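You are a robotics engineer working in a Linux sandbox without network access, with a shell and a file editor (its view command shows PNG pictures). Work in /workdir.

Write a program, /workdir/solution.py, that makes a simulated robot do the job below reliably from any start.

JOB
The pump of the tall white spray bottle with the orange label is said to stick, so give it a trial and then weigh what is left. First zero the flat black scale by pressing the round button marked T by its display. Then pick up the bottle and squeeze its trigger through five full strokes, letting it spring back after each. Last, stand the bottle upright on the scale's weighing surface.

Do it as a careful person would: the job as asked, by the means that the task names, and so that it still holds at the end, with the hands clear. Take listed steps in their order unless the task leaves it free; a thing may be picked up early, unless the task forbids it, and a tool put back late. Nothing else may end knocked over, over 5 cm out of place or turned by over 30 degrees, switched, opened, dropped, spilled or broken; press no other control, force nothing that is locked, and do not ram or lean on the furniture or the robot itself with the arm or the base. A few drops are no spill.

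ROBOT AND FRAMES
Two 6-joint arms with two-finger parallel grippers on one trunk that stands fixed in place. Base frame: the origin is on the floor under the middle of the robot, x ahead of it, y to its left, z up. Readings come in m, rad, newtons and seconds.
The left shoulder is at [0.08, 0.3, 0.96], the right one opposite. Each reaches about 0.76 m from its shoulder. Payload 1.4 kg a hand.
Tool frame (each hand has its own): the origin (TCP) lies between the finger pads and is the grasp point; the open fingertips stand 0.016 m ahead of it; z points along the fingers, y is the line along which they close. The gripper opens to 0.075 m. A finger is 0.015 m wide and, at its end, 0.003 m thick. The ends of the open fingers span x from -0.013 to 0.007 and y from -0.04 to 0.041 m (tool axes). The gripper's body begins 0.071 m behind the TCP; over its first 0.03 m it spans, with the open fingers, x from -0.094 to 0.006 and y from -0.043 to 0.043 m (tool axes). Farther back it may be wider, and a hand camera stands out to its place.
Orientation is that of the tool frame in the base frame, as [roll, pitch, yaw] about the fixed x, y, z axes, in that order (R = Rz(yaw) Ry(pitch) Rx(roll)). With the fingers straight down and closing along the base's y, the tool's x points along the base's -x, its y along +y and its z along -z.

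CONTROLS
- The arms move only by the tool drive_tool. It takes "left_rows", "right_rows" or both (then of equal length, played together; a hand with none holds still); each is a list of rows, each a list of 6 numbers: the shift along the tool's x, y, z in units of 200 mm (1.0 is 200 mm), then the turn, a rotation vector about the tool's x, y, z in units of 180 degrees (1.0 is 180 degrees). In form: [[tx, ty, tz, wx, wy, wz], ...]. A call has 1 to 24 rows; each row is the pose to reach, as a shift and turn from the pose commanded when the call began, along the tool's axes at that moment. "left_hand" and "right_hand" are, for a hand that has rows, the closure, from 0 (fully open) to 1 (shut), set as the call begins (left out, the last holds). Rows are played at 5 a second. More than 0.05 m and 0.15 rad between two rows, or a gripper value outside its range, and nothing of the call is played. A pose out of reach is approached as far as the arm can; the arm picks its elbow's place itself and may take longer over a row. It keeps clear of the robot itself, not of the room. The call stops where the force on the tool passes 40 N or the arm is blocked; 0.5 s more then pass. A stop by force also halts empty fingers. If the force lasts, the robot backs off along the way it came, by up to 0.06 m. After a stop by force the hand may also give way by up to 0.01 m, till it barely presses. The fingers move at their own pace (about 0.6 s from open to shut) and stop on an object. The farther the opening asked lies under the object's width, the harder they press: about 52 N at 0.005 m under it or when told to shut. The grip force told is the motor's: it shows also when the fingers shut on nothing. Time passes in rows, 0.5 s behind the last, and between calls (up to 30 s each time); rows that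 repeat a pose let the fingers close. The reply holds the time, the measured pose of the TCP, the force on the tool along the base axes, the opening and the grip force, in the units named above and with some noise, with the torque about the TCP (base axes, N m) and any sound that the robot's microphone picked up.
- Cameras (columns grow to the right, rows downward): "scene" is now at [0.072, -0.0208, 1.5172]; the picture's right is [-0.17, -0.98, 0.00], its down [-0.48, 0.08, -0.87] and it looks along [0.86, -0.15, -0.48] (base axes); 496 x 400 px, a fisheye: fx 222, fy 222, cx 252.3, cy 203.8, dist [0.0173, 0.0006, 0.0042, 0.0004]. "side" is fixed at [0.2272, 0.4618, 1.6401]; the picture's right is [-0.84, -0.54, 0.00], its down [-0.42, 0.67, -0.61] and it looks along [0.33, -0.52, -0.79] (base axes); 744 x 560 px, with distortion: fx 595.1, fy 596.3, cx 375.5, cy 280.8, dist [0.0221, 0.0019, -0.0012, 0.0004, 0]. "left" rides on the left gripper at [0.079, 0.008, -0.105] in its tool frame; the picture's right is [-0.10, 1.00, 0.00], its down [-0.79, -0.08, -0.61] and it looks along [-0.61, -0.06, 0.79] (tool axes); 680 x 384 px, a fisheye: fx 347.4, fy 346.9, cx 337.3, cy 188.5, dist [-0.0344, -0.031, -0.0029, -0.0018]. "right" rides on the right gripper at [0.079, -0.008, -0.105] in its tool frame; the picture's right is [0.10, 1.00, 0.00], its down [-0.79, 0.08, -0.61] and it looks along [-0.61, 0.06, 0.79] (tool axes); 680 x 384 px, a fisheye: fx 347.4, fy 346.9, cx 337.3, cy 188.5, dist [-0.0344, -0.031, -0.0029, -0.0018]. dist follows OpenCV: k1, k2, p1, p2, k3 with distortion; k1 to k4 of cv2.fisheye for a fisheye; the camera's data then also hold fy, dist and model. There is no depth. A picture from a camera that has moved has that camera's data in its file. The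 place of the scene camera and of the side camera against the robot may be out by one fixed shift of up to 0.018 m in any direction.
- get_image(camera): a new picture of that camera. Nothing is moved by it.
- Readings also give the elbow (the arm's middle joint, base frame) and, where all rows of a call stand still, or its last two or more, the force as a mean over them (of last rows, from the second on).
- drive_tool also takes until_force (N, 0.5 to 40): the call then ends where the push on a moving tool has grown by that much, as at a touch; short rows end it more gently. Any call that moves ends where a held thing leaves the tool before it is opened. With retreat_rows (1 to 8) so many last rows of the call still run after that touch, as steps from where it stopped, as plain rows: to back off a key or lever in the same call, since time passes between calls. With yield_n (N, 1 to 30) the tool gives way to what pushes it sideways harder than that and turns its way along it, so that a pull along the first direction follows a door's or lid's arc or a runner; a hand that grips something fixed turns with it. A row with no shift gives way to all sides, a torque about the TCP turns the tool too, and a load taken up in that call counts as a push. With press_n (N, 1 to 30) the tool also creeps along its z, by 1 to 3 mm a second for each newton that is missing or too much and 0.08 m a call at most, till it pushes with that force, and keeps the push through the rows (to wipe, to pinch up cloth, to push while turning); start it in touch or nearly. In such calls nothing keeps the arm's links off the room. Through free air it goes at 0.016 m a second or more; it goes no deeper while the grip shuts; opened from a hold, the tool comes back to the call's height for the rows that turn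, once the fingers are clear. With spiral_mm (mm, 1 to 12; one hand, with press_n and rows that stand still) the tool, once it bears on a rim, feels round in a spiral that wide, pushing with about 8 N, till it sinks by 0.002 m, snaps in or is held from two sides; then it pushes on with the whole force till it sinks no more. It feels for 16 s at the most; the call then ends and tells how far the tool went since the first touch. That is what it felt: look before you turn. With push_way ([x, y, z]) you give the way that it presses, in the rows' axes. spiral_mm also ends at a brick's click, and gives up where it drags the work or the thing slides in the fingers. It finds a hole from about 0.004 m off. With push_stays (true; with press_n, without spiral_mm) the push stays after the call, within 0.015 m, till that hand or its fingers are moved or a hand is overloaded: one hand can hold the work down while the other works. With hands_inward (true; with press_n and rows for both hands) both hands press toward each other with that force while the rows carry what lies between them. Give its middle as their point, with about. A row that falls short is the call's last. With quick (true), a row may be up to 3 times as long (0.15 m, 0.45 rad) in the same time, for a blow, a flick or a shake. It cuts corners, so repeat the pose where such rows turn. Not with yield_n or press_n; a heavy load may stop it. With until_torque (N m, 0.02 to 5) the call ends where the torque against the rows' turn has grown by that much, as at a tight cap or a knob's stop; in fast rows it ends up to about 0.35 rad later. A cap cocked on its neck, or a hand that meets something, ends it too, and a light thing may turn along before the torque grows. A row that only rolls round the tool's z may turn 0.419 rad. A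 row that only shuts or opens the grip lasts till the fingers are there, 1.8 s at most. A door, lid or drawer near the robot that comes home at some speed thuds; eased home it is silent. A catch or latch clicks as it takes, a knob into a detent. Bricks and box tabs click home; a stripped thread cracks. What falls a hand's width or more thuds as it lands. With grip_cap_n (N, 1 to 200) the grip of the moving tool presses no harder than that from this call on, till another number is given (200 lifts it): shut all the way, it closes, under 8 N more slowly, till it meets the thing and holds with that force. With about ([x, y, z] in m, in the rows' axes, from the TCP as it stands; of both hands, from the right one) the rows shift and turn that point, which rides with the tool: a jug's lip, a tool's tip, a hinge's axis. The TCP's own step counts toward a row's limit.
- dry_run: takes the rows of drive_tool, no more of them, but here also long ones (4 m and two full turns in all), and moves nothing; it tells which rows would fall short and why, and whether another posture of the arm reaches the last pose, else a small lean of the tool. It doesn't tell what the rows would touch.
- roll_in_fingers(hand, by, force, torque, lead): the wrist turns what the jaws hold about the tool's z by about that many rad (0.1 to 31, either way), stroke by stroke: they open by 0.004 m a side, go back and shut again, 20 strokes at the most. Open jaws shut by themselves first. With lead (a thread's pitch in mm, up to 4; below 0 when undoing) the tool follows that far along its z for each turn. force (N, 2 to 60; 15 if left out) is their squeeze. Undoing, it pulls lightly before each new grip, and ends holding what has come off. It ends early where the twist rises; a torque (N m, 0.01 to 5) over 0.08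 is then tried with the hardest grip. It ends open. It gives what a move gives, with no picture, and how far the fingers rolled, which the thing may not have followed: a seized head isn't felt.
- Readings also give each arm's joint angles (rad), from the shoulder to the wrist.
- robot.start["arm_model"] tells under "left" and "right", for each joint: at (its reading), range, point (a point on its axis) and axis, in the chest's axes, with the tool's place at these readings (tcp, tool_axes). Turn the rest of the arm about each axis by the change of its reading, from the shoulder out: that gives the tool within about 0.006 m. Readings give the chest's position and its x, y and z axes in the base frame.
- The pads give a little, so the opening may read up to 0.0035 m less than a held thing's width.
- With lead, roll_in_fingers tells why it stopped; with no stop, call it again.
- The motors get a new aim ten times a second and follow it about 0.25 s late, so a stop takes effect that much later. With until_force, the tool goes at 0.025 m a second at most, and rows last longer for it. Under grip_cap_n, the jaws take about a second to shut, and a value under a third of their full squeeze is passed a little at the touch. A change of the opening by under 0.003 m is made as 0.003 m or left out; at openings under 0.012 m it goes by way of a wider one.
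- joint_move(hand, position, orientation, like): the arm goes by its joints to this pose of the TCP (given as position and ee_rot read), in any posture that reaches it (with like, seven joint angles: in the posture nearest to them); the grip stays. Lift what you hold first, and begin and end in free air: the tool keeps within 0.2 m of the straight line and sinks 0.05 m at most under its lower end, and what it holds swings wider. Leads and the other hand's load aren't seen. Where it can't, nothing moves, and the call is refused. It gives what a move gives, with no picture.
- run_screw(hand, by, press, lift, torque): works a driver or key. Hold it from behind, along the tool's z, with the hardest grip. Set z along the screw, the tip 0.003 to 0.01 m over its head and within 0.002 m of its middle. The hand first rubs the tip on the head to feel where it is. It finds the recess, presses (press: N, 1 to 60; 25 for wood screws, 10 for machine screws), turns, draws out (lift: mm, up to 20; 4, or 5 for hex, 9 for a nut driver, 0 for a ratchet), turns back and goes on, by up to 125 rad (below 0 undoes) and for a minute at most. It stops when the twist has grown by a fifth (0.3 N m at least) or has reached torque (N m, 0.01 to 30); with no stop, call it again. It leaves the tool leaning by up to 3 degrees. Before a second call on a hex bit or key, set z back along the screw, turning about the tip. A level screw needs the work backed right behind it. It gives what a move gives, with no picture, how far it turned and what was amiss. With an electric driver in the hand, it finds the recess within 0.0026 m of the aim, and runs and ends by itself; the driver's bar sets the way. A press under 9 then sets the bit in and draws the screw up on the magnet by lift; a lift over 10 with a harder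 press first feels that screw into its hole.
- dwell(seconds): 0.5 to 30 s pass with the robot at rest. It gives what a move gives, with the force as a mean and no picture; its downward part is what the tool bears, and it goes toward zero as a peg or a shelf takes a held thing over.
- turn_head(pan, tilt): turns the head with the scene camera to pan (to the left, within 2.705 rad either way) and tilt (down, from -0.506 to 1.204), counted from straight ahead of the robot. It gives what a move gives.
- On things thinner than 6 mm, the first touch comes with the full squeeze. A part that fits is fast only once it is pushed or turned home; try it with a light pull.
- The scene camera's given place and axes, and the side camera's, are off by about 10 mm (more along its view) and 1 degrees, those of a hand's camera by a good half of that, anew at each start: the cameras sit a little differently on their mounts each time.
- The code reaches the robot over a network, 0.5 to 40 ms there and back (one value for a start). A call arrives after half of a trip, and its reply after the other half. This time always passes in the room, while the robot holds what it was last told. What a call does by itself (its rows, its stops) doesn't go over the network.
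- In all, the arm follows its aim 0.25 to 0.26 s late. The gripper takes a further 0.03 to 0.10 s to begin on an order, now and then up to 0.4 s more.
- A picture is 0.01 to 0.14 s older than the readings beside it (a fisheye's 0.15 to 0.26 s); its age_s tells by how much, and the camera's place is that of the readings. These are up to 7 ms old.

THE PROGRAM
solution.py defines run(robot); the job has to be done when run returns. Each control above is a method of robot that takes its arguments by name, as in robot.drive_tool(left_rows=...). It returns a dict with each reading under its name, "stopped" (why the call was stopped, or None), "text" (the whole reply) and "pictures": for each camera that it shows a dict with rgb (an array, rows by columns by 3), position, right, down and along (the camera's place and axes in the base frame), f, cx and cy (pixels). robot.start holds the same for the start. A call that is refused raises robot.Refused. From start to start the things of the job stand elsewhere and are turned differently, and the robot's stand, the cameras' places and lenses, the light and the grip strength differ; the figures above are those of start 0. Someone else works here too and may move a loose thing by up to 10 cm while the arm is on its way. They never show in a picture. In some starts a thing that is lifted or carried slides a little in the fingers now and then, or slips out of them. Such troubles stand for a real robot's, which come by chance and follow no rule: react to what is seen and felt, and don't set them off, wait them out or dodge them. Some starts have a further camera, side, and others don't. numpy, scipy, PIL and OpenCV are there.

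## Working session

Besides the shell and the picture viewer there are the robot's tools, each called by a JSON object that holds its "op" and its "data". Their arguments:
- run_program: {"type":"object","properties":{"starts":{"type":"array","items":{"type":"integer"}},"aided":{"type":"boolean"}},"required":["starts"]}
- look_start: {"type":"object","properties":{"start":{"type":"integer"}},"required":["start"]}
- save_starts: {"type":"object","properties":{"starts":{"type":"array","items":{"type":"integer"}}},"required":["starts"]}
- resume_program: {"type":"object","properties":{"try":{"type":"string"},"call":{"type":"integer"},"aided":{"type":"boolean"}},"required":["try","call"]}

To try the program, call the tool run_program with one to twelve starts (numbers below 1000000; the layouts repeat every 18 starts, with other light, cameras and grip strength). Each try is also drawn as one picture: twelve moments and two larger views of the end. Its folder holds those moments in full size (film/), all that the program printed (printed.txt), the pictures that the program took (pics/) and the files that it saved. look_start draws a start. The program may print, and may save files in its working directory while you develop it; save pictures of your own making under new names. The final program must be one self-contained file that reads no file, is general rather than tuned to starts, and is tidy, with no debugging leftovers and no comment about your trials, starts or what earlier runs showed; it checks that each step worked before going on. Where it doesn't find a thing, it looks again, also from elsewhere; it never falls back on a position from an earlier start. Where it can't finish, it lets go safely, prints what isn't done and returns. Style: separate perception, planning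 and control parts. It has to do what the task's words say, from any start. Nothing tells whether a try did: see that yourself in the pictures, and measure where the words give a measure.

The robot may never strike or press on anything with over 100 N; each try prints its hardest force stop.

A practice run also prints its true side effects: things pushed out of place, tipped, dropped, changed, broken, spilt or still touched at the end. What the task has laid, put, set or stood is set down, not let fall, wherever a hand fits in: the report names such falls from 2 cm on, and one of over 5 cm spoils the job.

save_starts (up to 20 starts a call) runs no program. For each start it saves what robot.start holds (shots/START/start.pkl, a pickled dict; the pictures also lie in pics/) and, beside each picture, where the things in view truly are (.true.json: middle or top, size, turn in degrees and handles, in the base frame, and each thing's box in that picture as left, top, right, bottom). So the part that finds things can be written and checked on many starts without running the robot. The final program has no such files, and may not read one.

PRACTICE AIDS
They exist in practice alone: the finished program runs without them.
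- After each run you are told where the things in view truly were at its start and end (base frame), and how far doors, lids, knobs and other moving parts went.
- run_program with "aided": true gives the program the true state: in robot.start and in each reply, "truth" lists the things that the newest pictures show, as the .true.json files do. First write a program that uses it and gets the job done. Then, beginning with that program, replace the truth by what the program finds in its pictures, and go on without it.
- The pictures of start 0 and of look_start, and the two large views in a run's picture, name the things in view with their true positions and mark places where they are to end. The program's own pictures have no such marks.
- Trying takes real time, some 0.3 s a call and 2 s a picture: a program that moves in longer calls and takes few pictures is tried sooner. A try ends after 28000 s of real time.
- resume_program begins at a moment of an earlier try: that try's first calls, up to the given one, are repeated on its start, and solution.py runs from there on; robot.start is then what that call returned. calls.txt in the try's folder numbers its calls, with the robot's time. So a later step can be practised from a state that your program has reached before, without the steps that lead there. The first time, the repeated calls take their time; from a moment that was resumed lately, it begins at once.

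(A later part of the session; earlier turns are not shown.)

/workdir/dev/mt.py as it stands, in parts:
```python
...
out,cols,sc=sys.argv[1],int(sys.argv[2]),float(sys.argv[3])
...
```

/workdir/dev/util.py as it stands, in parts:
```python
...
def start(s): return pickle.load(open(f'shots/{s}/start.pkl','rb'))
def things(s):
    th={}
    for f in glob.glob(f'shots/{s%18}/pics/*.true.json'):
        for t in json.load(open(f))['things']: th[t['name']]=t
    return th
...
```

```bash
cd /workdir && cat src/b_view.py src/c_models.py
```

```text
# ======================================================================== perception: pictures and outline fitting

DARK, LIGHT, ORANGE, WHITE = 1, 2, 3, 4     # what lies on the inner side of an outline


class View:
    """A picture with its lens model; `pose` is the camera's place in the frame that is worked in."""

    def __init__(self, picture):
        self.focal = np.array([picture["f"], picture.get("fy", picture["f"])])
        self.centre = np.array([picture["cx"], picture["cy"]])
        self.dist = np.asarray(picture["dist"], float)
        axes = np.c_[picture["right"], picture["down"], picture["along"]]
        self.pose = pose(picture["position"], Rotation.from_matrix(axes).as_matrix())
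        self.rgb = cv2.GaussianBlur(picture["rgb"].astype(np.float32), (0, 0), 0.7)
        rows, columns = np.indices(self.rgb.shape[:2])
        self.free = (np.hypot(columns - self.centre[0], rows - self.centre[1])
                     < 0.485 * self.rgb.shape[1]).astype(np.float32)
        logs = np.log(self.rgb + 12)
        self.light = logs.mean(2)
        warmth = logs[..., 0] - (logs[..., 1] + logs[..., 2]) / 2
        bright = self.light > np.percentile(self.light[self.free > 0], 50)
        self.warmth = warmth - np.percentile(warmth[bright], 20)

    def project(self, points):
        """Pixels of points, through the fisheye lens."""
        local = (np.asarray(points, float) - self.pose[:3, 3]) @ self.pose[:3, :3]
        radius = np.hypot(local[..., 0], local[..., 1]) + 1e-12
        angle = np.arctan2(radius, local[..., 2])
        a2, k = np.minimum(angle, 1.3) ** 2, self.dist
        bent = angle * (1 + a2 * (k[0] + a2 * (k[1] + a2 * (k[2] + a2 * k[3]))))
        return local[..., :2] * (bent / radius)[..., None] * self.focal + self.centre

    def rays(self, pixels):
        flat = (np.asarray(pixels, float) - self.centre) / self.focal
        bent = np.linalg.norm(flat, axis=-1) + 1e-12
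        angle, k = bent, self.dist
        for _ in range(10):
            a2 = angle ** 2
            angle = bent / (1 + a2 * (k[0] + a2 * (k[1] + a2 * (k[2] + a2 * k[3]))))
        local = np.concatenate([flat * (np.sin(angle) / bent)[..., None], np.cos(angle)[..., None]], -1)
        return local @ self.pose[:3, :3].T

    def hide(self, points, margin=4):
        """Leave out the part of the picture that the hull of these points covers."""
        hull = cv2.convexHull(np.round(self.project(points)).astype(np.int32))
        cv2.fillConvexPoly(self.free, hull, 0)
        cv2.polylines(self.free, [hull], True, 0, 2 * margin)

    @staticmethod
    def sample(image, pixels):
        grid = np.asarray(pixels, np.float32).reshape(len(pixels), -1, 2)
        values = cv2.remap(image, grid, None, cv2.INTER_LINEAR, borderValue=0)
        return values.reshape(pixels.shape[:-1] + image.shape[2:])

    def edge_strength(self, pixels, normals, kinds, reach):
        """For steps of one pixel along each outward normal: how well an edge of that kind fits (0 to 1),
        and the plain contrast, whose peak gives the edge's exact place."""
        line = pixels[:, None] + np.arange(-reach - 2, reach + 3)[None, :, None] * normals[:, None]
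        rgb, light, warmth, free = (self.sample(m, line) for m in (self.rgb, self.light, self.warmth, self.free))
        contrast = np.linalg.norm(rgb[:, 3:-1] - rgb[:, 1:-3], axis=2)
        relative = contrast / (rgb[:, 2:-2].sum(2) / 1.7 + 30)
        brighter, inner, outer = light[:, 4:] - light[:, :-4], warmth[:, :-4], warmth[:, 4:]
        kinds = kinds[:, None]
        gate = np.select(
            [kinds == DARK, kinds == LIGHT, kinds == ORANGE],
            [ramp(brighter, 0.0, 0.25), ramp(-brighter, 0.0, 0.25),
             ramp(inner - outer, 0.0, 0.2) * ramp(inner, 0.25, 0.6)],
            ramp(-inner, -0.45, -0.25) * ramp(outer - inner, -0.2, -0.05))
        strength = gate * relative / (relative + 0.1) * (free[:, 2:-2] > 0.99)
        return strength, contrast


def ramp(x, low, high):
    return np.clip((x - low) / (high - low), 0, 1)


class Fit:
    """A thing's pose, how well its outline matches (0 to 1), and the matched length in pixels."""

    def __init__(self, T, match=0.0, support=0.0, spread=None):
        self.pose, self.match, self.support, self.spread = T, match, support, spread


def outline_in(view, model, T):
    """The part of a model's outline that shows: model points, pixels, picture normals, kinds, lengths."""
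    points, normals, kinds, lengths = model.outline(apply(inverse(T), view.pose[:3, 3]))
    placed = apply(T, points)
    pixels = view.project(placed)
    across = unit(view.project(placed + 1e-4 * normals @ T[:3, :3].T) - pixels)
    lengths = lengths * view.focal[0] / np.linalg.norm(placed - view.pose[:3, 3], axis=1)
    shows = view.sample(view.free, pixels) > 0.99 if len(points) else np.zeros(0, bool)
    return points[shows], pixels[shows], across[shows], kinds[shows], lengths[shows]


def nearest_edges(view, pixels, across, kinds, reach):
    """Offset in pixels and strength of the best edge near each outline point."""
    strength, contrast = view.edge_strength(pixels, across, kinds, reach + 1)
    offsets = np.arange(-reach, reach + 1)
    before, here, after = contrast[:, :-2], contrast[:, 1:-1], contrast[:, 2:]
    peaks = strength[:, 1:-1] * ((here >= before) & (here > after))
    pick = np.arange(len(pixels)), np.argmax(peaks * np.exp(-(offsets / (reach + 1.0)) ** 2), axis=1)
    bend = np.minimum(before[pick] - 2 * here[pick] + after[pick], -1e-6)
    return offsets[pick[1]] + np.clip((before[pick] - after[pick]) / (2 * bend), -0.5, 0.5), peaks[pick]


def fit_outline(views, model, start, sigma, prior=None, reaches=(8, 5, 3, 2, 2)):
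    """Move a model from `start` onto the edges of some views. `sigma` (shift, turn; in the model's axes,
    about its pivot) says how far it is likely to be from `prior`."""
    pivot = pose(model.pivot)
    prior = (start if prior is None else prior) @ pivot
    stiffness = np.diag(1 / np.asarray(sigma, float) ** 2)
    nudges = [untwist(1e-5 * d) for d in np.eye(6)]
    T = start @ pivot
    for reach in reaches:
        parts = []
        for view in views:
            points, pixels, across, kinds, lengths = outline_in(view, model, T @ inverse(pivot))
            if len(points):
                slopes = [np.sum((view.project(apply(T @ n, points - model.pivot)) - pixels) * across, 1) / 1e-5
                          for n in nudges]
                parts.append(np.c_[np.transpose(slopes), lengths,
                                   np.transpose(nearest_edges(view, pixels, across, kinds, reach))])
        if sum(map(len, parts)) < 12:
            return Fit(start)
        data = np.vstack(parts)
        J, (lengths, offsets, strength) = data[:, :6], data[:, 6:].T
        off_prior, step = twist(inverse(prior) @ T), np.zeros(6)
        for width in (0.8 * reach, 0.5 * reach, 0.35 * reach, 0.35 * reach):
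            weights = 0.15 * lengths * strength / (1 + ((offsets - J @ step) / width) ** 2) ** 2
            weights /= max(1.0, reach / 3) ** 2
            H = J.T @ (J * weights[:, None]) + stiffness
            step = np.linalg.solve(H, J.T @ (weights * offsets) - stiffness @ off_prior)
        T = T @ untwist(step)
    support = np.sum(lengths * strength * np.exp(-((offsets - J @ step) / 1.3) ** 2))
    return Fit(T @ inverse(pivot), support / lengths.sum(), support, np.sqrt(np.diag(np.linalg.inv(H))))


def slide_outline(view, model, T, reach):
    """Shift a model across the view, by up to `reach` pixels, to where its outline matches best."""
    points, pixels, across, kinds, lengths = outline_in(view, model, T)
    if len(points) < 12:
        return T
    span = int(1.42 * reach) + 2
    strength = view.edge_strength(pixels, across, kinds, span)[0]
    shifts = np.mgrid[-reach:reach + 1:2, -reach:reach + 1:2].reshape(2, -1).T
    index = np.round(across @ shifts.T).astype(int) + span
    best = shifts[np.argmax(lengths @ np.take_along_axis(strength, index, 1))]
    middle = apply(T, np.average(points, 0, lengths))
    eye = view.pose[:3, 3]
    return shifted(T, eye + view.rays(view.project(middle) + best) * np.linalg.norm(middle - eye) - middle)


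def polyline(corners, spacing, closed=False):
    """Evenly spread points along a line of corners, with their tangents and the length each stands for."""
    corners = np.asarray(corners, float)
    points, tangents, lengths = [], [], []
    for a, b in zip(corners if closed else corners[:-1], np.roll(corners, -1, 0)):
        length = np.linalg.norm(b - a)
        n = max(1, round(length / spacing))
        points += [a + (b - a) * (i + 0.5) / n for i in range(n)]
        tangents += [(b - a) / length] * n
        lengths += [length / n] * n
    return np.array(points), np.array(tangents), np.array(lengths)


class Lines:
    """Edges that are fixed on a thing, each with a way outward and the face it lies on."""

    def __init__(self):
        self.rows = np.zeros((0, 14))

    def add(self, corners, inside, kind, face=(0, 0, 0), closed=False, spacing=0.003, weight=1.0):
        points, tangents, lengths = polyline(corners, spacing, closed)
        face = face(points) if callable(face) else np.broadcast_to(face, points.shape)
        outward = points - (inside(points) if callable(inside) else inside)
        rows = np.c_[points, tangents, outward, face, np.full(len(points), kind), weight * lengths]
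        self.rows = np.vstack([self.rows, rows])

    def outline(self, eye):
        sight = unit(eye - self.rows[:, :3])
        face = self.rows[:, 9:12]
        shows = (np.sum(sight * face, 1) > 0.1) | ~face.any(1)
        rows, normals = self.rows[shows], np.cross(self.rows[:, 3:6], sight)[shows]
        size = np.linalg.norm(normals, axis=1)
        normals = unit(normals) * np.sign(np.sum(normals * rows[:, 6:9], 1))[:, None]
        return rows[:, :3], normals, rows[:, 12].astype(int), rows[:, 13] * size


class FingerModel(Lines):
    """Outline of the two open fingers, in the tool frame."""
    OUTER = np.array([[6.5, 2.8, 15], [6.5, 7.3, -10.5], [6.5, 24, -50.8]]) / 1000
    INNER = np.array([[-8.3, 0, 14], [-31.3, 1, -12], [-49.2, 2, -34]]) / 1000
    END = np.array([[6.5, 0.3, 16], [6.5, 2, 16]]) / 1000

    def __init__(self, opening, camera):
        super().__init__()
        self.pivot = camera
        for side in (-1, 1):
            for corners, outward, weight in ((self.OUTER, (0, side, 0), 1), (self.INNER, (0, -side, 0), 1),
                                             (self.END, UP, 4)):
                self.add((corners + [0, opening / 2, 0]) * [1, side, 1], lambda p: p - outward, DARK,
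                         spacing=0.003 / weight, weight=weight)


def calibrate_mount(picture, nominal, opening):
    """Fit of a hand camera's true place in its tool frame, from the fingers that it sees."""
    view = View(picture)
    view.pose = nominal
    model = FingerModel(opening, nominal[:3, 3])
    fits = [fit_outline([view], model, slide_outline(view, model, pose(nominal[:3, 2] * depth), 40),
                        [0.006] * 3 + [rad(0.6)] * 3, np.eye(4), (12, 8, 5, 3, 2, 2))
            for depth in (-0.008, 0.0, 0.008)]
    best = max(fits, key=lambda f: f.match)
    return Fit(inverse(best.pose) @ nominal, best.match)


def hide_gripper(view, tool, opening):
    """Leave the camera's own gripper out of a hand view."""
    for side in (-1, 1):
        finger = np.vstack([FingerModel.OUTER, FingerModel.INNER, [[0.0065, 0.024, -0.07], [-0.06, 0.002, -0.05]]])
        view.hide(apply(tool, (finger + [0, opening / 2, 0]) * [1, side, 1]))
    view.hide(apply(tool, [[x, y, z] for x, z in ((0.0065, -0.059), (-0.04, -0.07), (0.0065, -0.09))
                           for y in np.linspace(-0.06, 0.06, 5)]))
```

```bash
cd /workdir && cat dev/bmodel.py dev/kin.py dev/mo.py dev/all.py dev/util.py dev/e2.py
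```

```text
class Solid:
    """A thing made of lofted parts, whose outline depends on where it is seen from."""
    CELL = 0.001

    def __init__(self, low, high, fixed=None):
        self.low = np.array(low)
        self.cells = np.zeros(np.ceil((high - self.low) / self.CELL).astype(int), np.uint8)
        self.rows = np.zeros((0, 14))
        self.fixed=fixed; self.counts=[]

    def add(self, rings, axis, kind, spacing=0.003):
        """Join rings of corners (each level along `axis`, anticlockwise about it) into a part."""
        ahead = np.roll(rings, -1, 1)
        sides = unit(np.cross(ahead[:-1] - rings[1:], ahead[1:] - rings[:-1]))
        cap = np.zeros_like(rings[:1])
        cap[..., axis] = 1
        faces = np.concatenate([-cap, sides, cap])
        edges = np.vstack([np.concatenate([rings, ahead, faces[:-1], faces[1:]], 2).reshape(-1, 12),
                           np.concatenate([rings[:-1], rings[1:], np.roll(sides, 1, 1), sides], 2).reshape(-1, 12)])
        run = edges[:, 3:6] - edges[:, :3]
        counts = np.maximum(1, np.round(np.linalg.norm(run, axis=1) / spacing)).astype(int)
        if self.fixed: counts=self.fixed[len(self.counts)]
        self.counts.append(counts)
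        along = np.concatenate([(np.arange(n) + 0.5) / n for n in counts])[:, None]
        edges, run, step = (np.repeat(a, counts, 0) for a in (edges, run, run / counts[:, None]))
        self.rows = np.vstack([self.rows, np.c_[edges[:, :3] + along * run, step, edges[:, 6:],
                                                np.full(len(edges), kind),np.full(len(edges),len(self.counts))]])
        if self.fixed: return
        grid = (rings - self.low) / self.CELL
        levels, others = grid[:, 0, axis], [a for a in (2, 1, 0) if a != axis]
        slices = np.moveaxis(self.cells, axis, 0)
        for level in range(int(np.ceil(levels[0])), int(levels[-1]) + 1):
            at = np.interp(level, levels, np.arange(len(levels)))
            below = min(int(at), len(levels) - 2)
            ring = grid[below] + (at - below) * (grid[below + 1] - grid[below])
            slices[level] = cv2.fillPoly(slices[level].copy(), [np.round(ring[:, others]).astype(np.int32)], kind)

    def first_met(self, points, ways):
        """What a ray from each point meets first (0 for nothing)."""
        cells = np.round((points[:, None] + np.arange(0, 0.2, 0.0025)[:, None] * ways[:, None] - self.low) / self.CELL)
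        cells = np.clip(cells.astype(int), 0, np.array(self.cells.shape) - 1)
        met = self.cells[cells[..., 0], cells[..., 1], cells[..., 2]]
        return met[np.arange(len(met)), np.argmax(met > 0, 1)]

    def outline(self, eye):
        sight = unit(eye - self.rows[:, :3])
        first, second = (np.sum(sight * self.rows[:, i:i + 3], 1, keepdims=True) for i in (6, 9))
        rim = (first * second < 0)[:, 0]
        rows, sight = self.rows[rim], sight[rim]
        normals = unit(rows[:, 6:9] * abs(second[rim]) + rows[:, 9:12] * abs(first[rim]))
        lengths = np.linalg.norm(np.cross(rows[:, 3:6], sight), axis=1)
        kinds, beside = rows[:, 12].astype(int), rows[:, :3] + 0.0018 * normals
        behind = self.first_met(beside, -sight)
        normals[behind == ORANGE] *= -1
        shows = (self.first_met(beside, sight) == 0) & (behind != kinds)
        kinds[behind == ORANGE] = ORANGE
        self.idx=np.nonzero(rim)[0][shows]
        return rows[shows, :3], normals[shows], kinds[shows], lengths[shows]

def oval_rings(sections, corners=28):
    """Rings from rows of (height, half length, half width, squareness), in mm."""
    a = (np.arange(corners) + 0.5) * 2 * np.pi / corners
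    return np.array([np.c_[length * np.sign(np.cos(a)) * abs(np.cos(a)) ** (2 / power),
                           width * np.sign(np.sin(a)) * abs(np.sin(a)) ** (2 / power), np.full(corners, z)]
                     for z, length, width, power in sections]) / 1000

def plate_rings(profile, half_widths):
    """Two rings from a side profile (x, z; clockwise), in mm."""
    profile=np.asarray(profile,float)
    return np.array([np.c_[profile[:, 0], np.full(len(profile), y), profile[:, 1]]
                     for y in (-half_widths, half_widths)]) / 1000

ZS=[0,4,12,50,90,104,116,128,140,152,164,174,184,196,212]
P0=dict(
 a=[48,51.5,52.5,52.5,52.5,52,48,41,34,27,20.5,16,13.5,13,13],
 b=[24,27.5,29,29,29,28.5,26.5,23,20,19,17.5,15,13.3,13,13],
 n=[2.7,2.4],
 collar=[15.5,210.5,229.5,10],
 trig=[[29.5,244],[38,247],[43.5,224],[41.5,204],[35,203],[36,223]], tw=[6.],
 noz=[42,55,250,267,8],
 head=[[-38.5,232],[-33,258],[-28,266],[-22,269],[41.5,270],[42,249],[9,240],[-17,240],[-32,227]], hw=[12.],
 lab=[47,8,100,45,13,85])
def flat(P): return np.concatenate([np.ravel(P[k]) for k in P0]).astype(float)
def unflat(x):
    P={};i=0
    for k in P0:
        n=np.size(P0[k]); P[k]=x[i:i+n].reshape(np.shape(P0[k])); i+=n
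    return P
class BottleModel:
    pivot=np.array([0,0,0.2])
    def __init__(s,P,fixed=None):
        S=s.solid=Solid((-0.06,-0.034,-0.003),(0.065,0.034,0.276),fixed)
        ns=np.interp(ZS,[0,104,140,184],[P['n'][0],P['n'][0],P['n'][1],2])
        S.add(oval_rings(zip(ZS,P['a'],P['b'],ns)),2,WHITE,0.004)
        r,z0,z1,r2=P['collar']
        S.add(oval_rings([(z0,r,r,2),(z1,r,r,2)],20),2,ORANGE,0.002)
        S.add(oval_rings([(z1,r2,r2,2),(245,r2,r2,2)],16),2,ORANGE,0.002)
        S.add(plate_rings(P['trig'],P['tw'][0]),1,ORANGE,0.002)
        x0,x1,z0_,z1_,w=P['noz']
        S.add(plate_rings([[x0,z0_],[x0,z1_],[x1,z1_],[x1,z0_]],w),1,ORANGE,0.002)
        S.add(plate_rings(P['head'],P['hw'][0]),1,WHITE,0.0025)
        L=s.lines=Lines(); n=P['n'][0]; a=P['a'][3]; b=P['b'][3]
        def surf(x,z,sg): return np.array([x,sg*b*(1-abs(x/a)**n)**(1/n),z])/1000
        face=lambda p:unit(np.sign(p)*abs(p/[a,b,1]*1000)**(n-1)/[a,b,np.inf])
        for sg,(w,za,zb) in zip((SIDE,-SIDE),np.reshape(P['lab'],(2,3))):
            xs=np.linspace(-w,w,19); zs=np.linspace(za,zb,19)
            c=[surf(x,za,sg) for x in xs[:-1]]+[surf(w,z,sg) for z in zs[:-1]]+[surf(-x,zb,sg) for x in xs[:-1]]+[surf(-w,z,sg) for z in zs[:0:-1]]
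            L.add(c,lambda p:np.c_[p[:,:2]*[0,1],np.full(len(p),0.05)],ORANGE,face,True,0.1)
        t=np.arange(24)*np.pi/12
        L.add(np.c_[r*np.cos(t),r*np.sin(t),np.full(24,z0)]/1000,lambda p:p+UP,ORANGE,lambda p:unit(p*[1,1,0]),True,0.1)
    def points(s): return np.vstack([s.solid.rows[:,:3],s.lines.rows[:,:3]])
    def outline(s,eye):
        A=s.solid.outline(eye); B=s.lines.outline(eye)
        sight=unit(eye-B[0]); ok=s.solid.first_met(B[0]+0.004*sight+0.002*unit(B[0]*[1,1,0]),sight)==0
        sg=unit(eye-s.lines.rows[:,:3]); idx=np.nonzero(np.sum(sg*s.lines.rows[:,9:12],1)>0.1)[0][ok]
        s.idx=np.r_[s.solid.idx,idx+len(s.solid.rows)]
        return tuple(np.concatenate([x,y[ok]]) for x,y in zip(A,B))
SIDE=1
import numpy as np
from scipy.spatial.transform import Rotation as Rot
def pose(p,R):
    T=np.eye(4);T[:3,:3]=R;T[:3,3]=p;return T
def rv(v): return Rot.from_rotvec(v).as_matrix()
def hand_axes(az,pitch,roll=0):
    """fingers point along azimuth az, pitch below the horizontal"""
    z=np.array([np.cos(az)*np.cos(pitch),np.sin(az)*np.cos(pitch),-np.sin(pitch)])
    y=np.array([-np.sin(az),np.cos(az),0]); x=np.cross(y,z)
    return np.c_[x,y,z]@rv([0,0,roll])
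class Arm:
    def __init__(s,m,chest):
        k=[i for i in range(7) if np.linalg.norm(m['axis'][i])>0.5]; s.k=k
        s.at=np.array(m['at'])[k]; s.rng=np.array(m['range'])[k]
        s.pt=np.array(m['point'])[k]+chest; a=np.array(m['axis'])[k]; s.ax=a/np.linalg.norm(a,axis=1)[:,None]
        R=np.array(m['tool_axes']).T
        s.T0=pose(np.array(m['tcp'])+chest,Rot.from_matrix(R).as_matrix())
    def fk(s,q):
        T=np.eye(4);P=[];A=[]
        for i in range(6):
            P.append(T[:3,:3]@s.pt[i]+T[:3,3]);A.append(T[:3,:3]@s.ax[i])
            R=rv(s.ax[i]*(q[i]-s.at[i])); T=T@pose(s.pt[i]-R@s.pt[i],R)
        return T@s.T0,np.array(P),np.array(A)
    def ik(s,Tt,q=None,n=60):
        q=s.at.copy() if q is None else q.copy()
        for _ in range(n):
            T,P,A=s.fk(q)
            e=np.r_[Tt[:3,3]-T[:3,3],0.2*Rot.from_matrix(Tt[:3,:3]@T[:3,:3].T).as_rotvec()]
            if np.linalg.norm(e)<1e-4: break
            J=np.r_[np.cross(A,T[:3,3]-P).T,0.2*A.T]
            d=np.linalg.solve(J.T@J+1e-4*np.eye(6),J.T@e); d*=min(1,0.4/np.abs(d).max())
            q=np.clip(q+d,s.rng[:,0],s.rng[:,1])
        return q,np.linalg.norm(e)
import pickle
r_=np.radians
def meas(rep,h): return pose(rep[h+'_position'],Rot.from_euler('xyz',rep[h+'_ee_rot']).as_matrix())
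def inv(T): return pose(-T[:3,:3].T@T[:3,3],T[:3,:3].T)
class Ctl:
    def __init__(s,robot):
        s.r=robot; s.rep=robot.start; s.n=0; s.log=[]
        s.cmd={h:meas(s.rep,h) for h in('left','right')}
    def T(s,h): return meas(s.rep,h)
    def go(s,h,Tt,step=0.03,ang=0.12,hand=None,hold=1,show=True,**kw):
        T=s.T(h); D=inv(T)@Tt; w=Rot.from_matrix(D[:3,:3]).as_rotvec(); t=D[:3,3]
        n=max(1,int(np.ceil(max(np.linalg.norm(t)/step,np.linalg.norm(w)/ang))))
        Ps=[pose(t*k/n,rv(w*k/n)) for k in range(1,n+1)]+[D]*hold
        B=np.eye(4)
        while Ps:
            c,Ps=Ps[:24],Ps[24:]
            rows=[]
            for P in c:
                E=inv(B)@P; rows.append([*(E[:3,3]/0.2),*(Rot.from_matrix(E[:3,:3]).as_rotvec()/np.pi)])
            B=c[-1]
            a={h+'_rows':rows}
            if hand is not None: a[h+'_hand']=hand
            s.rep=s.r.drive_tool(**a,**kw)
            if s.rep['stopped']: print('STOP',s.rep['stopped']); break
        if show: s.show(h,Tt)
        return s.rep
    def show(s,h,Tt=None):
        T=s.T(h); rep=s.rep
        e='' if Tt is None else f"err {np.round((T[:3,3]-Tt[:3,3])*1000,1)} {np.degrees(Rot.from_matrix(T[:3,:3]@Tt[:3,:3].T).as_rotvec()).round(1)}"
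        print(f"t={rep['t']:.1f} {h} p={T[:3,3].round(4)} {e} F={rep[h+'_ft_force']} open={rep[h+'_opening']} g={rep[h+'_grip_force']}")
    def snap(s,*cams):
        for c in cams:
            rep=s.r.get_image(camera=c); s.log.append((c,rep)); 
        pickle.dump(s.log,open('log.pkl','wb'))
        return rep
def truth(rep,name):
    t=rep['truth']
    if isinstance(t,dict): t=t.get('things',t)
    for x in t:
        if x['name']==name: return x
import glob
for _f in sorted(glob.glob('src/[a-z]_*.py')): exec(compile(open(_f).read(),_f,'exec'))
exec(open('dev/util.py').read())
import pickle,glob,json,sys,time,os
import numpy as np, cv2
np.set_printoptions(precision=3,suppress=True,linewidth=200)
def meas(rep,h): return pose(rep[h+'_position'],Rotation.from_euler('xyz',rep[h+'_ee_rot']).as_matrix())
def ldpic(f):
    p=json.load(open(f[:-4]+'.json')); p['rgb']=cv2.imread(f)[...,::-1].copy(); return p
def start(s): return pickle.load(open(f'shots/{s}/start.pkl','rb'))
def things(s):
    th={}
    for f in glob.glob(f'shots/{s%18}/pics/*.true.json'):
        for t in json.load(open(f))['things']: th[t['name']]=t
    return th
def true_bottle(s):
    th=things(s); b=th['spray bottle']; return upright([*b['centre'][:2],0.86],rad(b['yaw']+180))
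def overlay(view,model,T,z=2,box=None,txt='',flip=False):
    im=cv2.resize(np.clip(view.rgb,0,255).astype(np.uint8)[...,::-1],None,fx=z,fy=z,interpolation=cv2.INTER_CUBIC)
    pts,px,ac,k,l=outline_in(view,model,T)
    col={1:(0,255,0),2:(255,0,255),3:(255,255,0),4:(0,200,0)}
    for p,kk in zip(px,k): cv2.circle(im,tuple(np.round(((p+.5)*z-.5)*8).astype(int)),8,col[kk],-1,cv2.LINE_AA,3)
    if box is not None:
        c=((px.max(0)+px.min(0))/2 if len(px) else np.array([340,190.]))*z
        im=cv2.getRectSubPix(im,box,(float(round(c[0])),float(round(c[1]))))
    if flip: im=im[::-1,::-1].copy()
    cv2.putText(im,txt,(3,13),0,0.42,(0,0,0),3); cv2.putText(im,txt,(3,13),0,0.42,(0,255,255),1)
    return im
def sheet(ims,cols,f='v/a.png'):
    ims=list(ims)
    while len(ims)%cols: ims.append(ims[0]*0)
    cv2.imwrite(f,np.vstack([np.hstack(ims[i:i+cols]) for i in range(0,len(ims),cols)]))
NOM={h:untwist(np.mean([twist(inverse(meas(start(s),h))@View(start(s)['pictures'][h]).pose) for s in range(6)],0)) for h in('left','right')}
_M={}
def mount(d,h):
    if (d,h) not in _M: _M[d,h]=calibrate_mount(ldpic(f'{d}/pics/000_{h}.png'),NOM[h],0.075).pose
    return _M[d,h]
def handview(f,opening=0.075):
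    h='left' if 'left' in f else 'right'; v=View(ldpic(f)); tool=v.pose@inverse(NOM[h])
    v.pose=tool@mount(f.split('/pics')[0],h); v.tool=tool; hide_gripper(v,tool,opening); v.name=f.replace('runs/','').replace('/pics','').replace('start','s')[:-4]; return v
class SideView(View):
    def __init__(s,p): super().__init__(p); s.free[:]=1
    def project(s,P):
        L=(np.asarray(P,float)-s.pose[:3,3])@s.pose[:3,:3]; x=L[...,0]/L[...,2];y=L[...,1]/L[...,2];r2=x*x+y*y;k=s.dist;g=1+r2*(k[0]+r2*k[1])
        return np.stack([x*g+2*k[2]*x*y+k[3]*(r2+2*x*x),y*g+k[2]*(r2+2*y*y)+2*k[3]*x*y],-1)*s.focal+s.centre
    def rays(s,px): return unit(np.r_[(px-s.centre)/s.focal,1])@s.pose[:3,:3].T
def run(robot):
    c=Ctl(robot); st=robot.start
    A={h:Arm(st['arm_model'][h],np.array(st['chest position'])) for h in('left','right')}
    b=truth(st,'spray bottle'); bt=np.array(truth(st,'parts scale tare button')['handles'][0])
    ok=lambda h,T:A[h].ik(T)[1]<1e-3
    for h,y in(('right',-0.3),('left',0.3)):
        c.go(h,pose([0.33,y,1.05],hand_axes(0,r_(35))),show=False)
    robot.turn_head(pan=-0.1,tilt=0.8)
    c.snap('scene','right','left')
    az=np.arctan2(bt[1]-0.3,bt[0]-0.06)
    for dz,back,hand in((0.11,0.0,0),(0.07,0.0,1),(0.04,0,1)):
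        T=pose(bt+[0,0,dz],hand_axes(az,r_(48)))
        if ok('left',T):
            c.go('left',T,hand=hand,hold=3); c.snap('left')
    c.go('left',pose([0.33,0.3,1.08],hand_axes(0,r_(35))),hand=0,show=False)
    p=np.array(b['centre']); az0=np.degrees(np.arctan2(p[1]+0.3,p[0]-0.06))
    def at(az,d,z,pit): return pose([p[0]-d*np.cos(r_(az)),p[1]-d*np.sin(r_(az)),z],hand_axes(r_(az),r_(pit)))
    def look(*a):
        T=at(*a)
        if ok('right',T): c.go('right',T); c.snap('right')
        else: print('skip',a)
    look(az0,0.2,1.07,35)
    for da in(-40,0,40):
        look(az0+da,0.15,1.06,20)
        look(az0+da,0.10,1.06,-5)
        look(az0+da,0.11,0.99,15)
        c.go('right',at(az0+da,0.16,1.05,10),show=False)
    c.snap('scene')
```

View /workdir/start0/pics/000_scene.png

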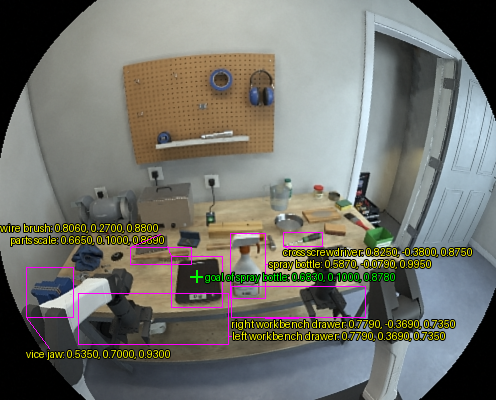

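View /workdir/start0/pics/000_side.png

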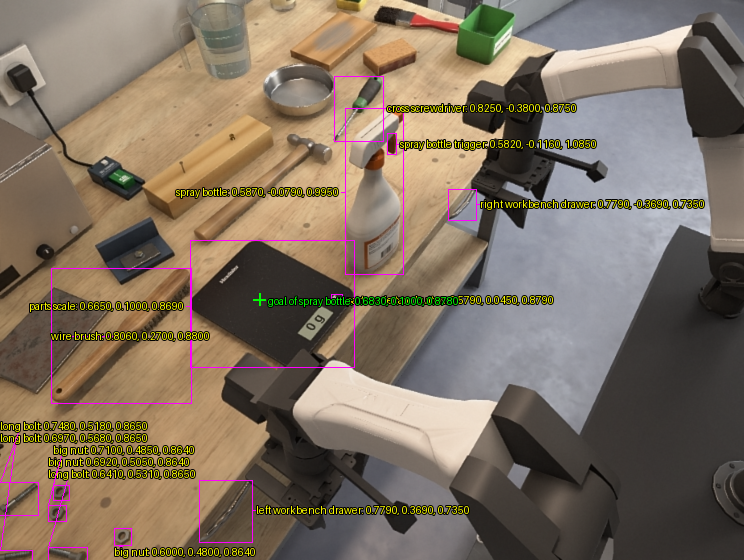

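```bash
cd /workdir && cat dev/mt.py && ls runs runs/003_start0/pics | head -70 && python3 -c "
import pickle
s=pickle.load(open('shots/0/start.pkl','rb'))
print(s.keys()); print(s['arm_model']['left'])
"; cat > dev/t0.py <<'E'
exec(open('dev/all.py').read())
for s in range(18):
    th=things(s); b=th['spray bottle']; sc=th['parts scale']
    print(s,b['centre'][:2],round((b['yaw']+360)%360-180),sc['centre'] if 'centre' in sc else sc)
print(things(0))
E
python3 dev/t0.py
```

```text
import sys,cv2,numpy as np
# mt.py out cols scale files...
out,cols,sc=sys.argv[1],int(sys.argv[2]),float(sys.argv[3])
ims=[cv2.imread(f) for f in sys.argv[4:]]
H=max(i.shape[0] for i in ims);W=max(i.shape[1] for i in ims)
ims=[cv2.copyMakeBorder(i,0,H-i.shape[0],0,W-i.shape[1],cv2.BORDER_CONSTANT) for i in ims]
ims=[cv2.resize(i,None,fx=sc,fy=sc,interpolation=cv2.INTER_CUBIC if sc>1 else cv2.INTER_AREA) for i in ims]
for i,f in zip(ims,sys.argv[4:]): cv2.putText(i,'/'.join(f.split('/')[-3::2])[:-4],(4,14),0,0.45,(0,255,255),1)
while len(ims)%cols: ims.append(ims[0]*0)
cv2.imwrite(out,np.vstack([np.hstack(ims[i:i+cols]) for i in range(0,len(ims),cols)]))
runs:
002_start2
003_start0
003_start17
003_start3
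003_start4
003_start5
003_start9

runs/003_start0/pics:
000_left.json
000_left.png
000_right.json
000_right.png
000_scene.json
000_scene.png
000_side.json
000_side.png
005_scene.json
005_scene.png
006_right.json
006_right.png
007_left.json
007_left.png
009_left.json
009_left.png
012_left.json
012_left.png
014_left.json
014_left.png
018_right.json
018_right.png
020_right.json
020_right.png
023_right.json
023_right.png
025_right.json
025_right.png
028_right.json
028_right.png
031_right.json
031_right.png
033_right.json
033_right.png
036_right.json
036_right.png
039_right.json
039_right.png
041_right.json
041_right.png
043_scene.json
043_scene.png
dict_keys(['stopped', 'text', 't', 'left_position', 'left_ee_rot', 'left_ft_force', 'left_wrist_torque', 'left_opening', 'left_grip_force', 'left_joint angles', 'left_elbow', 'right_position', 'right_ee_rot', 'right_ft_force', 'right_wrist_torque', 'right_opening', 'right_grip_force', 'right_joint angles', 'right_elbow', 'chest position', 'chest axes', 'head pan, tilt', 'pictures', 'arm_model'])
{'at': [0.00175, 0.46059, 0.0, 1.61391, 1.08001, 1.56521, -0.00489], 'range': [[-2.58309, 3.01942], [-1.53589, 2.05949], [0.0, 0.0], [0.03491, 3.05433], [-1.53589, 1.53589], [0.03491, 3.10669], [-2.05949, 2.05949]], 'point': [[0.06, 0.3, -0.0409], [0.08, 0.2999, 0.0], [0.08, 0.2999, 0.0], [0.1973, 0.2997, 0.2365], [0.4409, 0.2993, 0.1708], [0.4794, 0.2993, 0.0963], [0.4395, 0.2991, 0.0615]], 'axis': [[0.0, 0.0, -1.0], [0.0018, 1.0, 0.0], [0.0, 0.0, 0.0], [0.0018, 1.0, 0.0], [0.0018, 1.0, 0.0], [0.9999, -0.0018, -0.0128], [0.0128, 0.0055, 0.9999]], 'slides': [False, False, False, False, False, False, False], 'tcp': [0.3938, 0.2987, -0.0689], 'tool_axes': [[-0.9999, 0.0067, 0.0127], [0.0066, 1.0, -0.0056], [-0.0128, -0.0055, -0.9999]]}
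0 [0.587, -0.079] -98 [0.665, 0.1, 0.869]
1 [0.634, -0.199] 74 [0.665, 0.1, 0.869]
2 [0.611, -0.135] 156 [0.615, 0.1, 0.869]
3 [0.614, -0.205] -4 [0.665, 0.15, 0.869]
4 [0.566, -0.223] -147 [0.615, 0.1, 0.869]
5 [0.642, -0.155] 18 [0.615, 0.15, 0.869]
6 [0.643, -0.188] -29 [0.615, 0.05, 0.869]
7 [0.643, -0.144] -5 [0.665, 0.05, 0.869]
8 [0.655, -0.229] 161 [0.665, 0.1, 0.869]
9 [0.591, -0.103] 43 [0.665, 0.15, 0.869]
10 [0.644, -0.172] 29 [0.665, 0.05, 0.869]
11 [0.556, -0.068] -170 [0.615, 0.1, 0.869]
12 [0.697, -0.187] -11 [0.715, 0.1, 0.869]
13 [0.568, -0.063] 116 [0.665, 0.1, 0.869]
14 [0.554, -0.284] 153 [0.615, 0.05, 0.869]
15 [0.59, -0.225] 28 [0.665, 0.05, 0.869]
16 [0.572, -0.087] -179 [0.665, 0.15, 0.869]
17 [0.725, -0.04] 5 [0.715, 0.1, 0.869]
{'parts scale tare button': {'name': 'parts scale tare button', 'centre': [0.579, 0.045, 0.879], 'handles': [[0.579, 0.045, 0.881]], 'moves': 'slides', 'axis': [0.0, 0.0, -1.0], 'now': -0.0, 'shut_open': [0.0, 0.002], 'box': [113, 335, 129, 346]}, 'spray bottle': {'name': 'spray bottle', 'centre': [0.587, -0.079, 0.995], 'size': [0.111, 0.058, 0.27], 'yaw': 82.0, 'tilt': 0, 'foot_top_z': [0.86, 1.13], 'box': [-7, 270, 180, 504]}, 'spray bottle trigger': {'name': 'spray bottle trigger', 'centre': [0.582, -0.116, 1.085], 'handles': [[0.581, -0.123, 1.08]], 'moves': 'turns', 'axis': [0.99, -0.13, 0.0], 'pivot': [0.582, -0.112, 1.108], 'now': -0.0, 'shut_open': [0.0, 20.0]}, 'parts scale pan': {'name': 'parts scale pan', 'top': [0.683, 0.1, 0.878], 'size': [0.146, 0.14], 'yaw': -90.0}, 'big nut': {'name': 'big nut', 'centre': [0.71, 0.485, 0.864], 'size': [0.019, 0.016, 0.008], 'yaw': -90.0, 'tilt': 0, 'foot_top_z': [0.86, 0.868]}, 'parts scale': {'name': 'parts scale', 'centre': [0.665, 0.1, 0.869], 'size': [0.17, 0.22, 0.018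], 'yaw': -90.0, 'tilt': 0, 'foot_top_z': [0.86, 0.878], 'box': [96, 316, 199, 397]}, 'long bolt': {'name': 'long bolt', 'centre': [0.748, 0.518, 0.865], 'size': [0.045, 0.015, 0.013], 'yaw': -98.0, 'tilt': 3, 'foot_top_z': [0.858, 0.873], 'box': [533, 350, 546, 364]}, 'right workbench drawer': {'name': 'right workbench drawer', 'centre': [0.779, -0.369, 0.735], 'handles': [[0.546, -0.369, 0.758]], 'moves': 'slides', 'axis': [-1.0, 0.0, 0.0], 'now': 0.0, 'shut_open': [0.0, 0.544], 'box': [-14, 210, 149, 310]}, 'wire brush': {'name': 'wire brush', 'centre': [0.806, 0.27, 0.88], 'size': [0.266, 0.03, 0.04], 'yaw': -88.0, 'tilt': 0, 'foot_top_z': [0.86, 0.9], 'handles': [[0.803, 0.346, 0.893]]}, 'left workbench drawer': {'name': 'left workbench drawer', 'centre': [0.779, 0.369, 0.735], 'handles': [[0.546, 0.369, 0.758]], 'moves': 'slides', 'axis': [-1.0, 0.0, 0.0], 'now': 0.0, 'shut_open': [0.0, 0.544], 'box': [123, 174, 651, 273]}, 'vice jaw': {'name': 'vice jaw', 'centre': [0.535, 0.7, 0.93], 'moves': 'slides', 'axis': [-1.0, 0.0, 0.0], 'now': 0.0, 'shut_open': [0.0, 0.08], 'box': [674, 231, 687, 273]}, 'cross screwdriver': {'name': 'cross screwdriver', 'centre': [0.825, -0.38, 0.875], 'size': [0.204, 0.034, 0.031], 'yaw': 98.0, 'tilt': 0, 'foot_top_z': [0.86, 0.891], 'handles': [[0.833, -0.436, 0.875]]}}
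```

```bash
cd /workdir && python3 dev/mt.py v/a.png 3 0.75 runs/003_start{0,3,4}/pics/007_left.png runs/003_start{0,3,4}/pics/009_left.png runs/003_start{0,3,4}/pics/014_left.png  runs/003_start{5,9,17}/pics/014_left.png; ls runs/003_start{5,9,17}/pics/*left.png
```

```text
runs/003_start17/pics/000_left.png
runs/003_start17/pics/007_left.png
runs/003_start17/pics/009_left.png
runs/003_start17/pics/012_left.png
runs/003_start5/pics/000_left.png
runs/003_start5/pics/007_left.png
runs/003_start5/pics/009_left.png
runs/003_start5/pics/011_left.png
runs/003_start5/pics/014_left.png
runs/003_start9/pics/000_left.png
runs/003_start9/pics/007_left.png
runs/003_start9/pics/009_left.png
runs/003_start9/pics/012_left.png
runs/003_start9/pics/014_left.png[ WARN:0@0.104] global loadsave.cpp:275 findDecoder imread_('runs/003_start17/pics/014_left.png'): can't open/read file: check file path/integrity
Traceback (most recent call last):
  File "/workdir/dev/mt.py", line 5, in <module>
    H=max(i.shape[0] for i in ims);W=max(i.shape[1] for i in ims)
  File "/workdir/dev/mt.py", line 5, in <genexpr>
    H=max(i.shape[0] for i in ims);W=max(i.shape[1] for i in ims)
          ^^^^^^^
AttributeError: 'NoneType' object has no attribute 'shape'
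```

View /workdir/v/a.png

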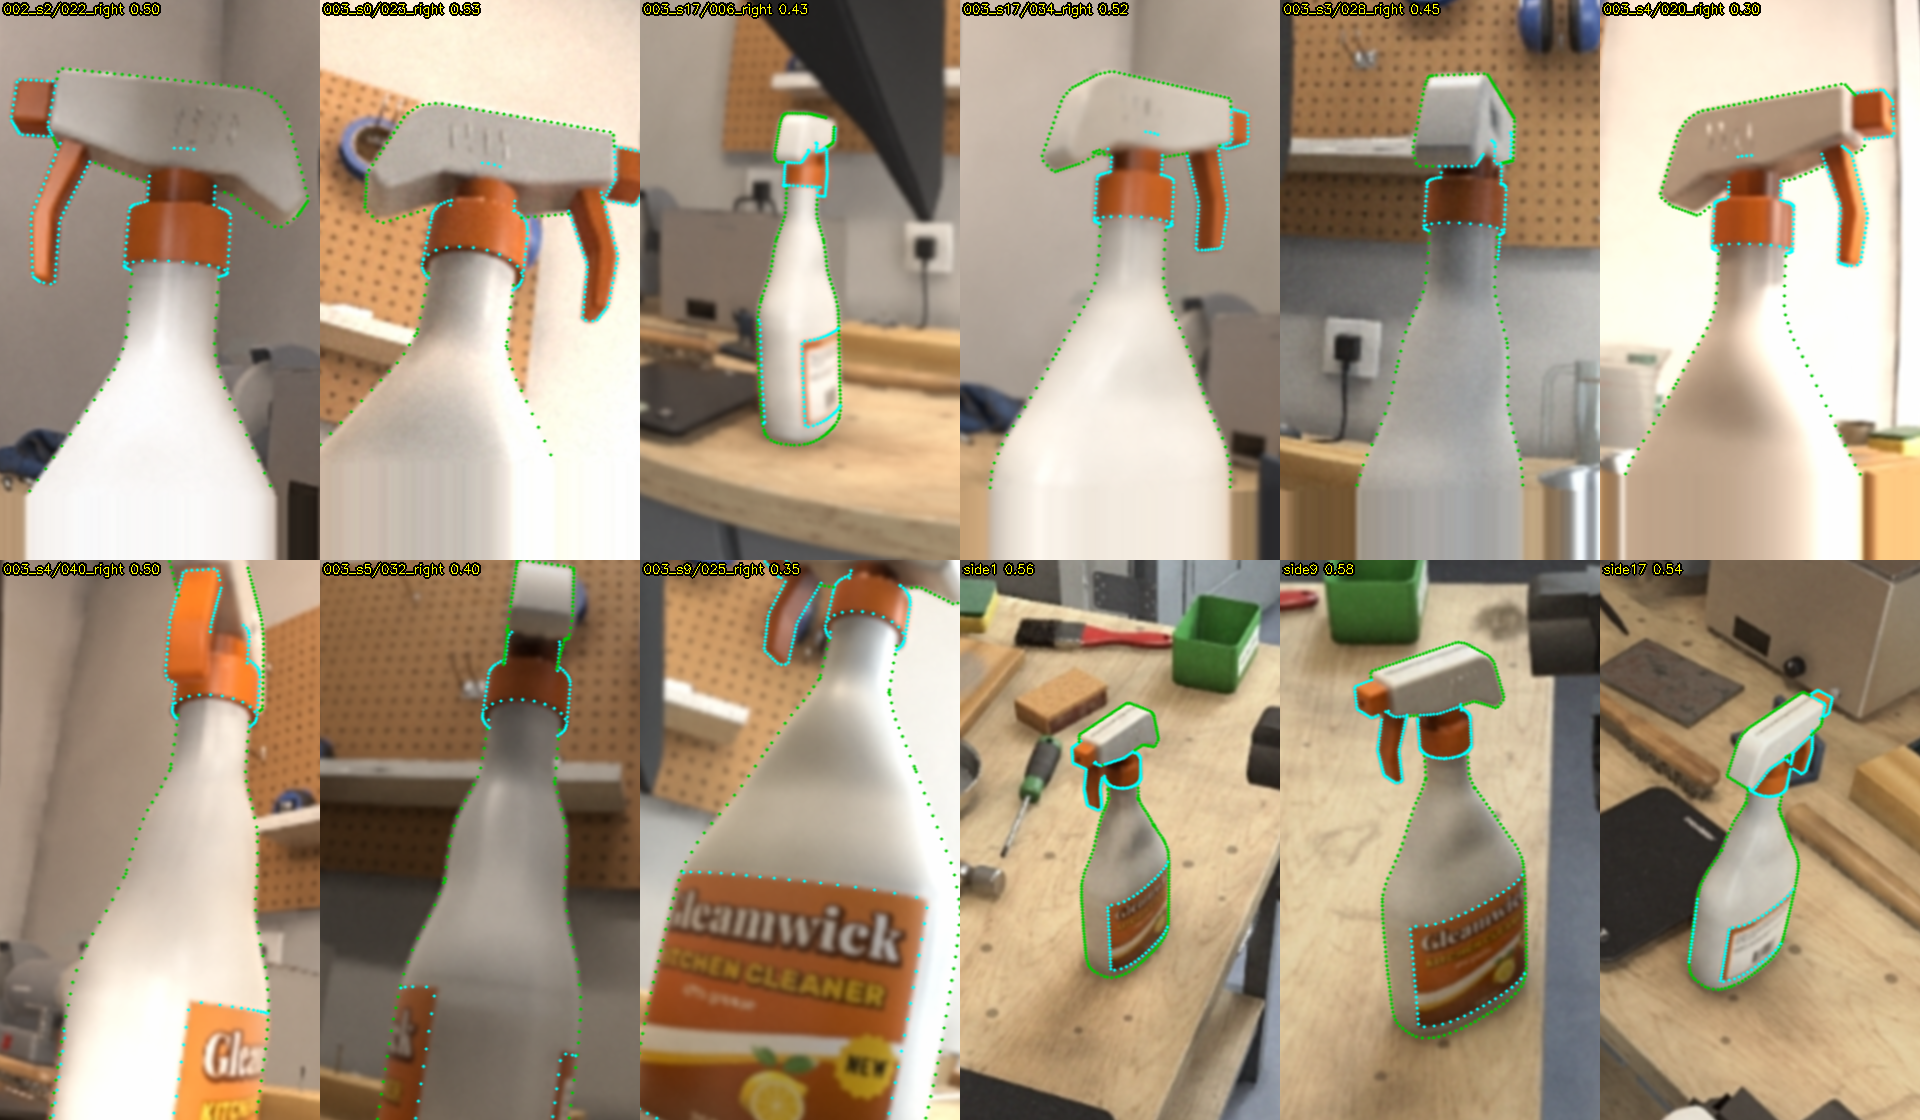

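```bash
cd /workdir && python3 dev/mt.py v/a.png 3 0.75 runs/003_start{0,3,4}/pics/007_left.png runs/003_start{0,3,4}/pics/009_left.png runs/003_start{0,3,4}/pics/014_left.png  runs/003_start{5,9}/pics/014_left.png runs/003_start17/pics/012_left.png; python3 dev/mt.py v/b.png 3 1 runs/003_start*/pics/005_scene.png
```

```text
(no output)
```

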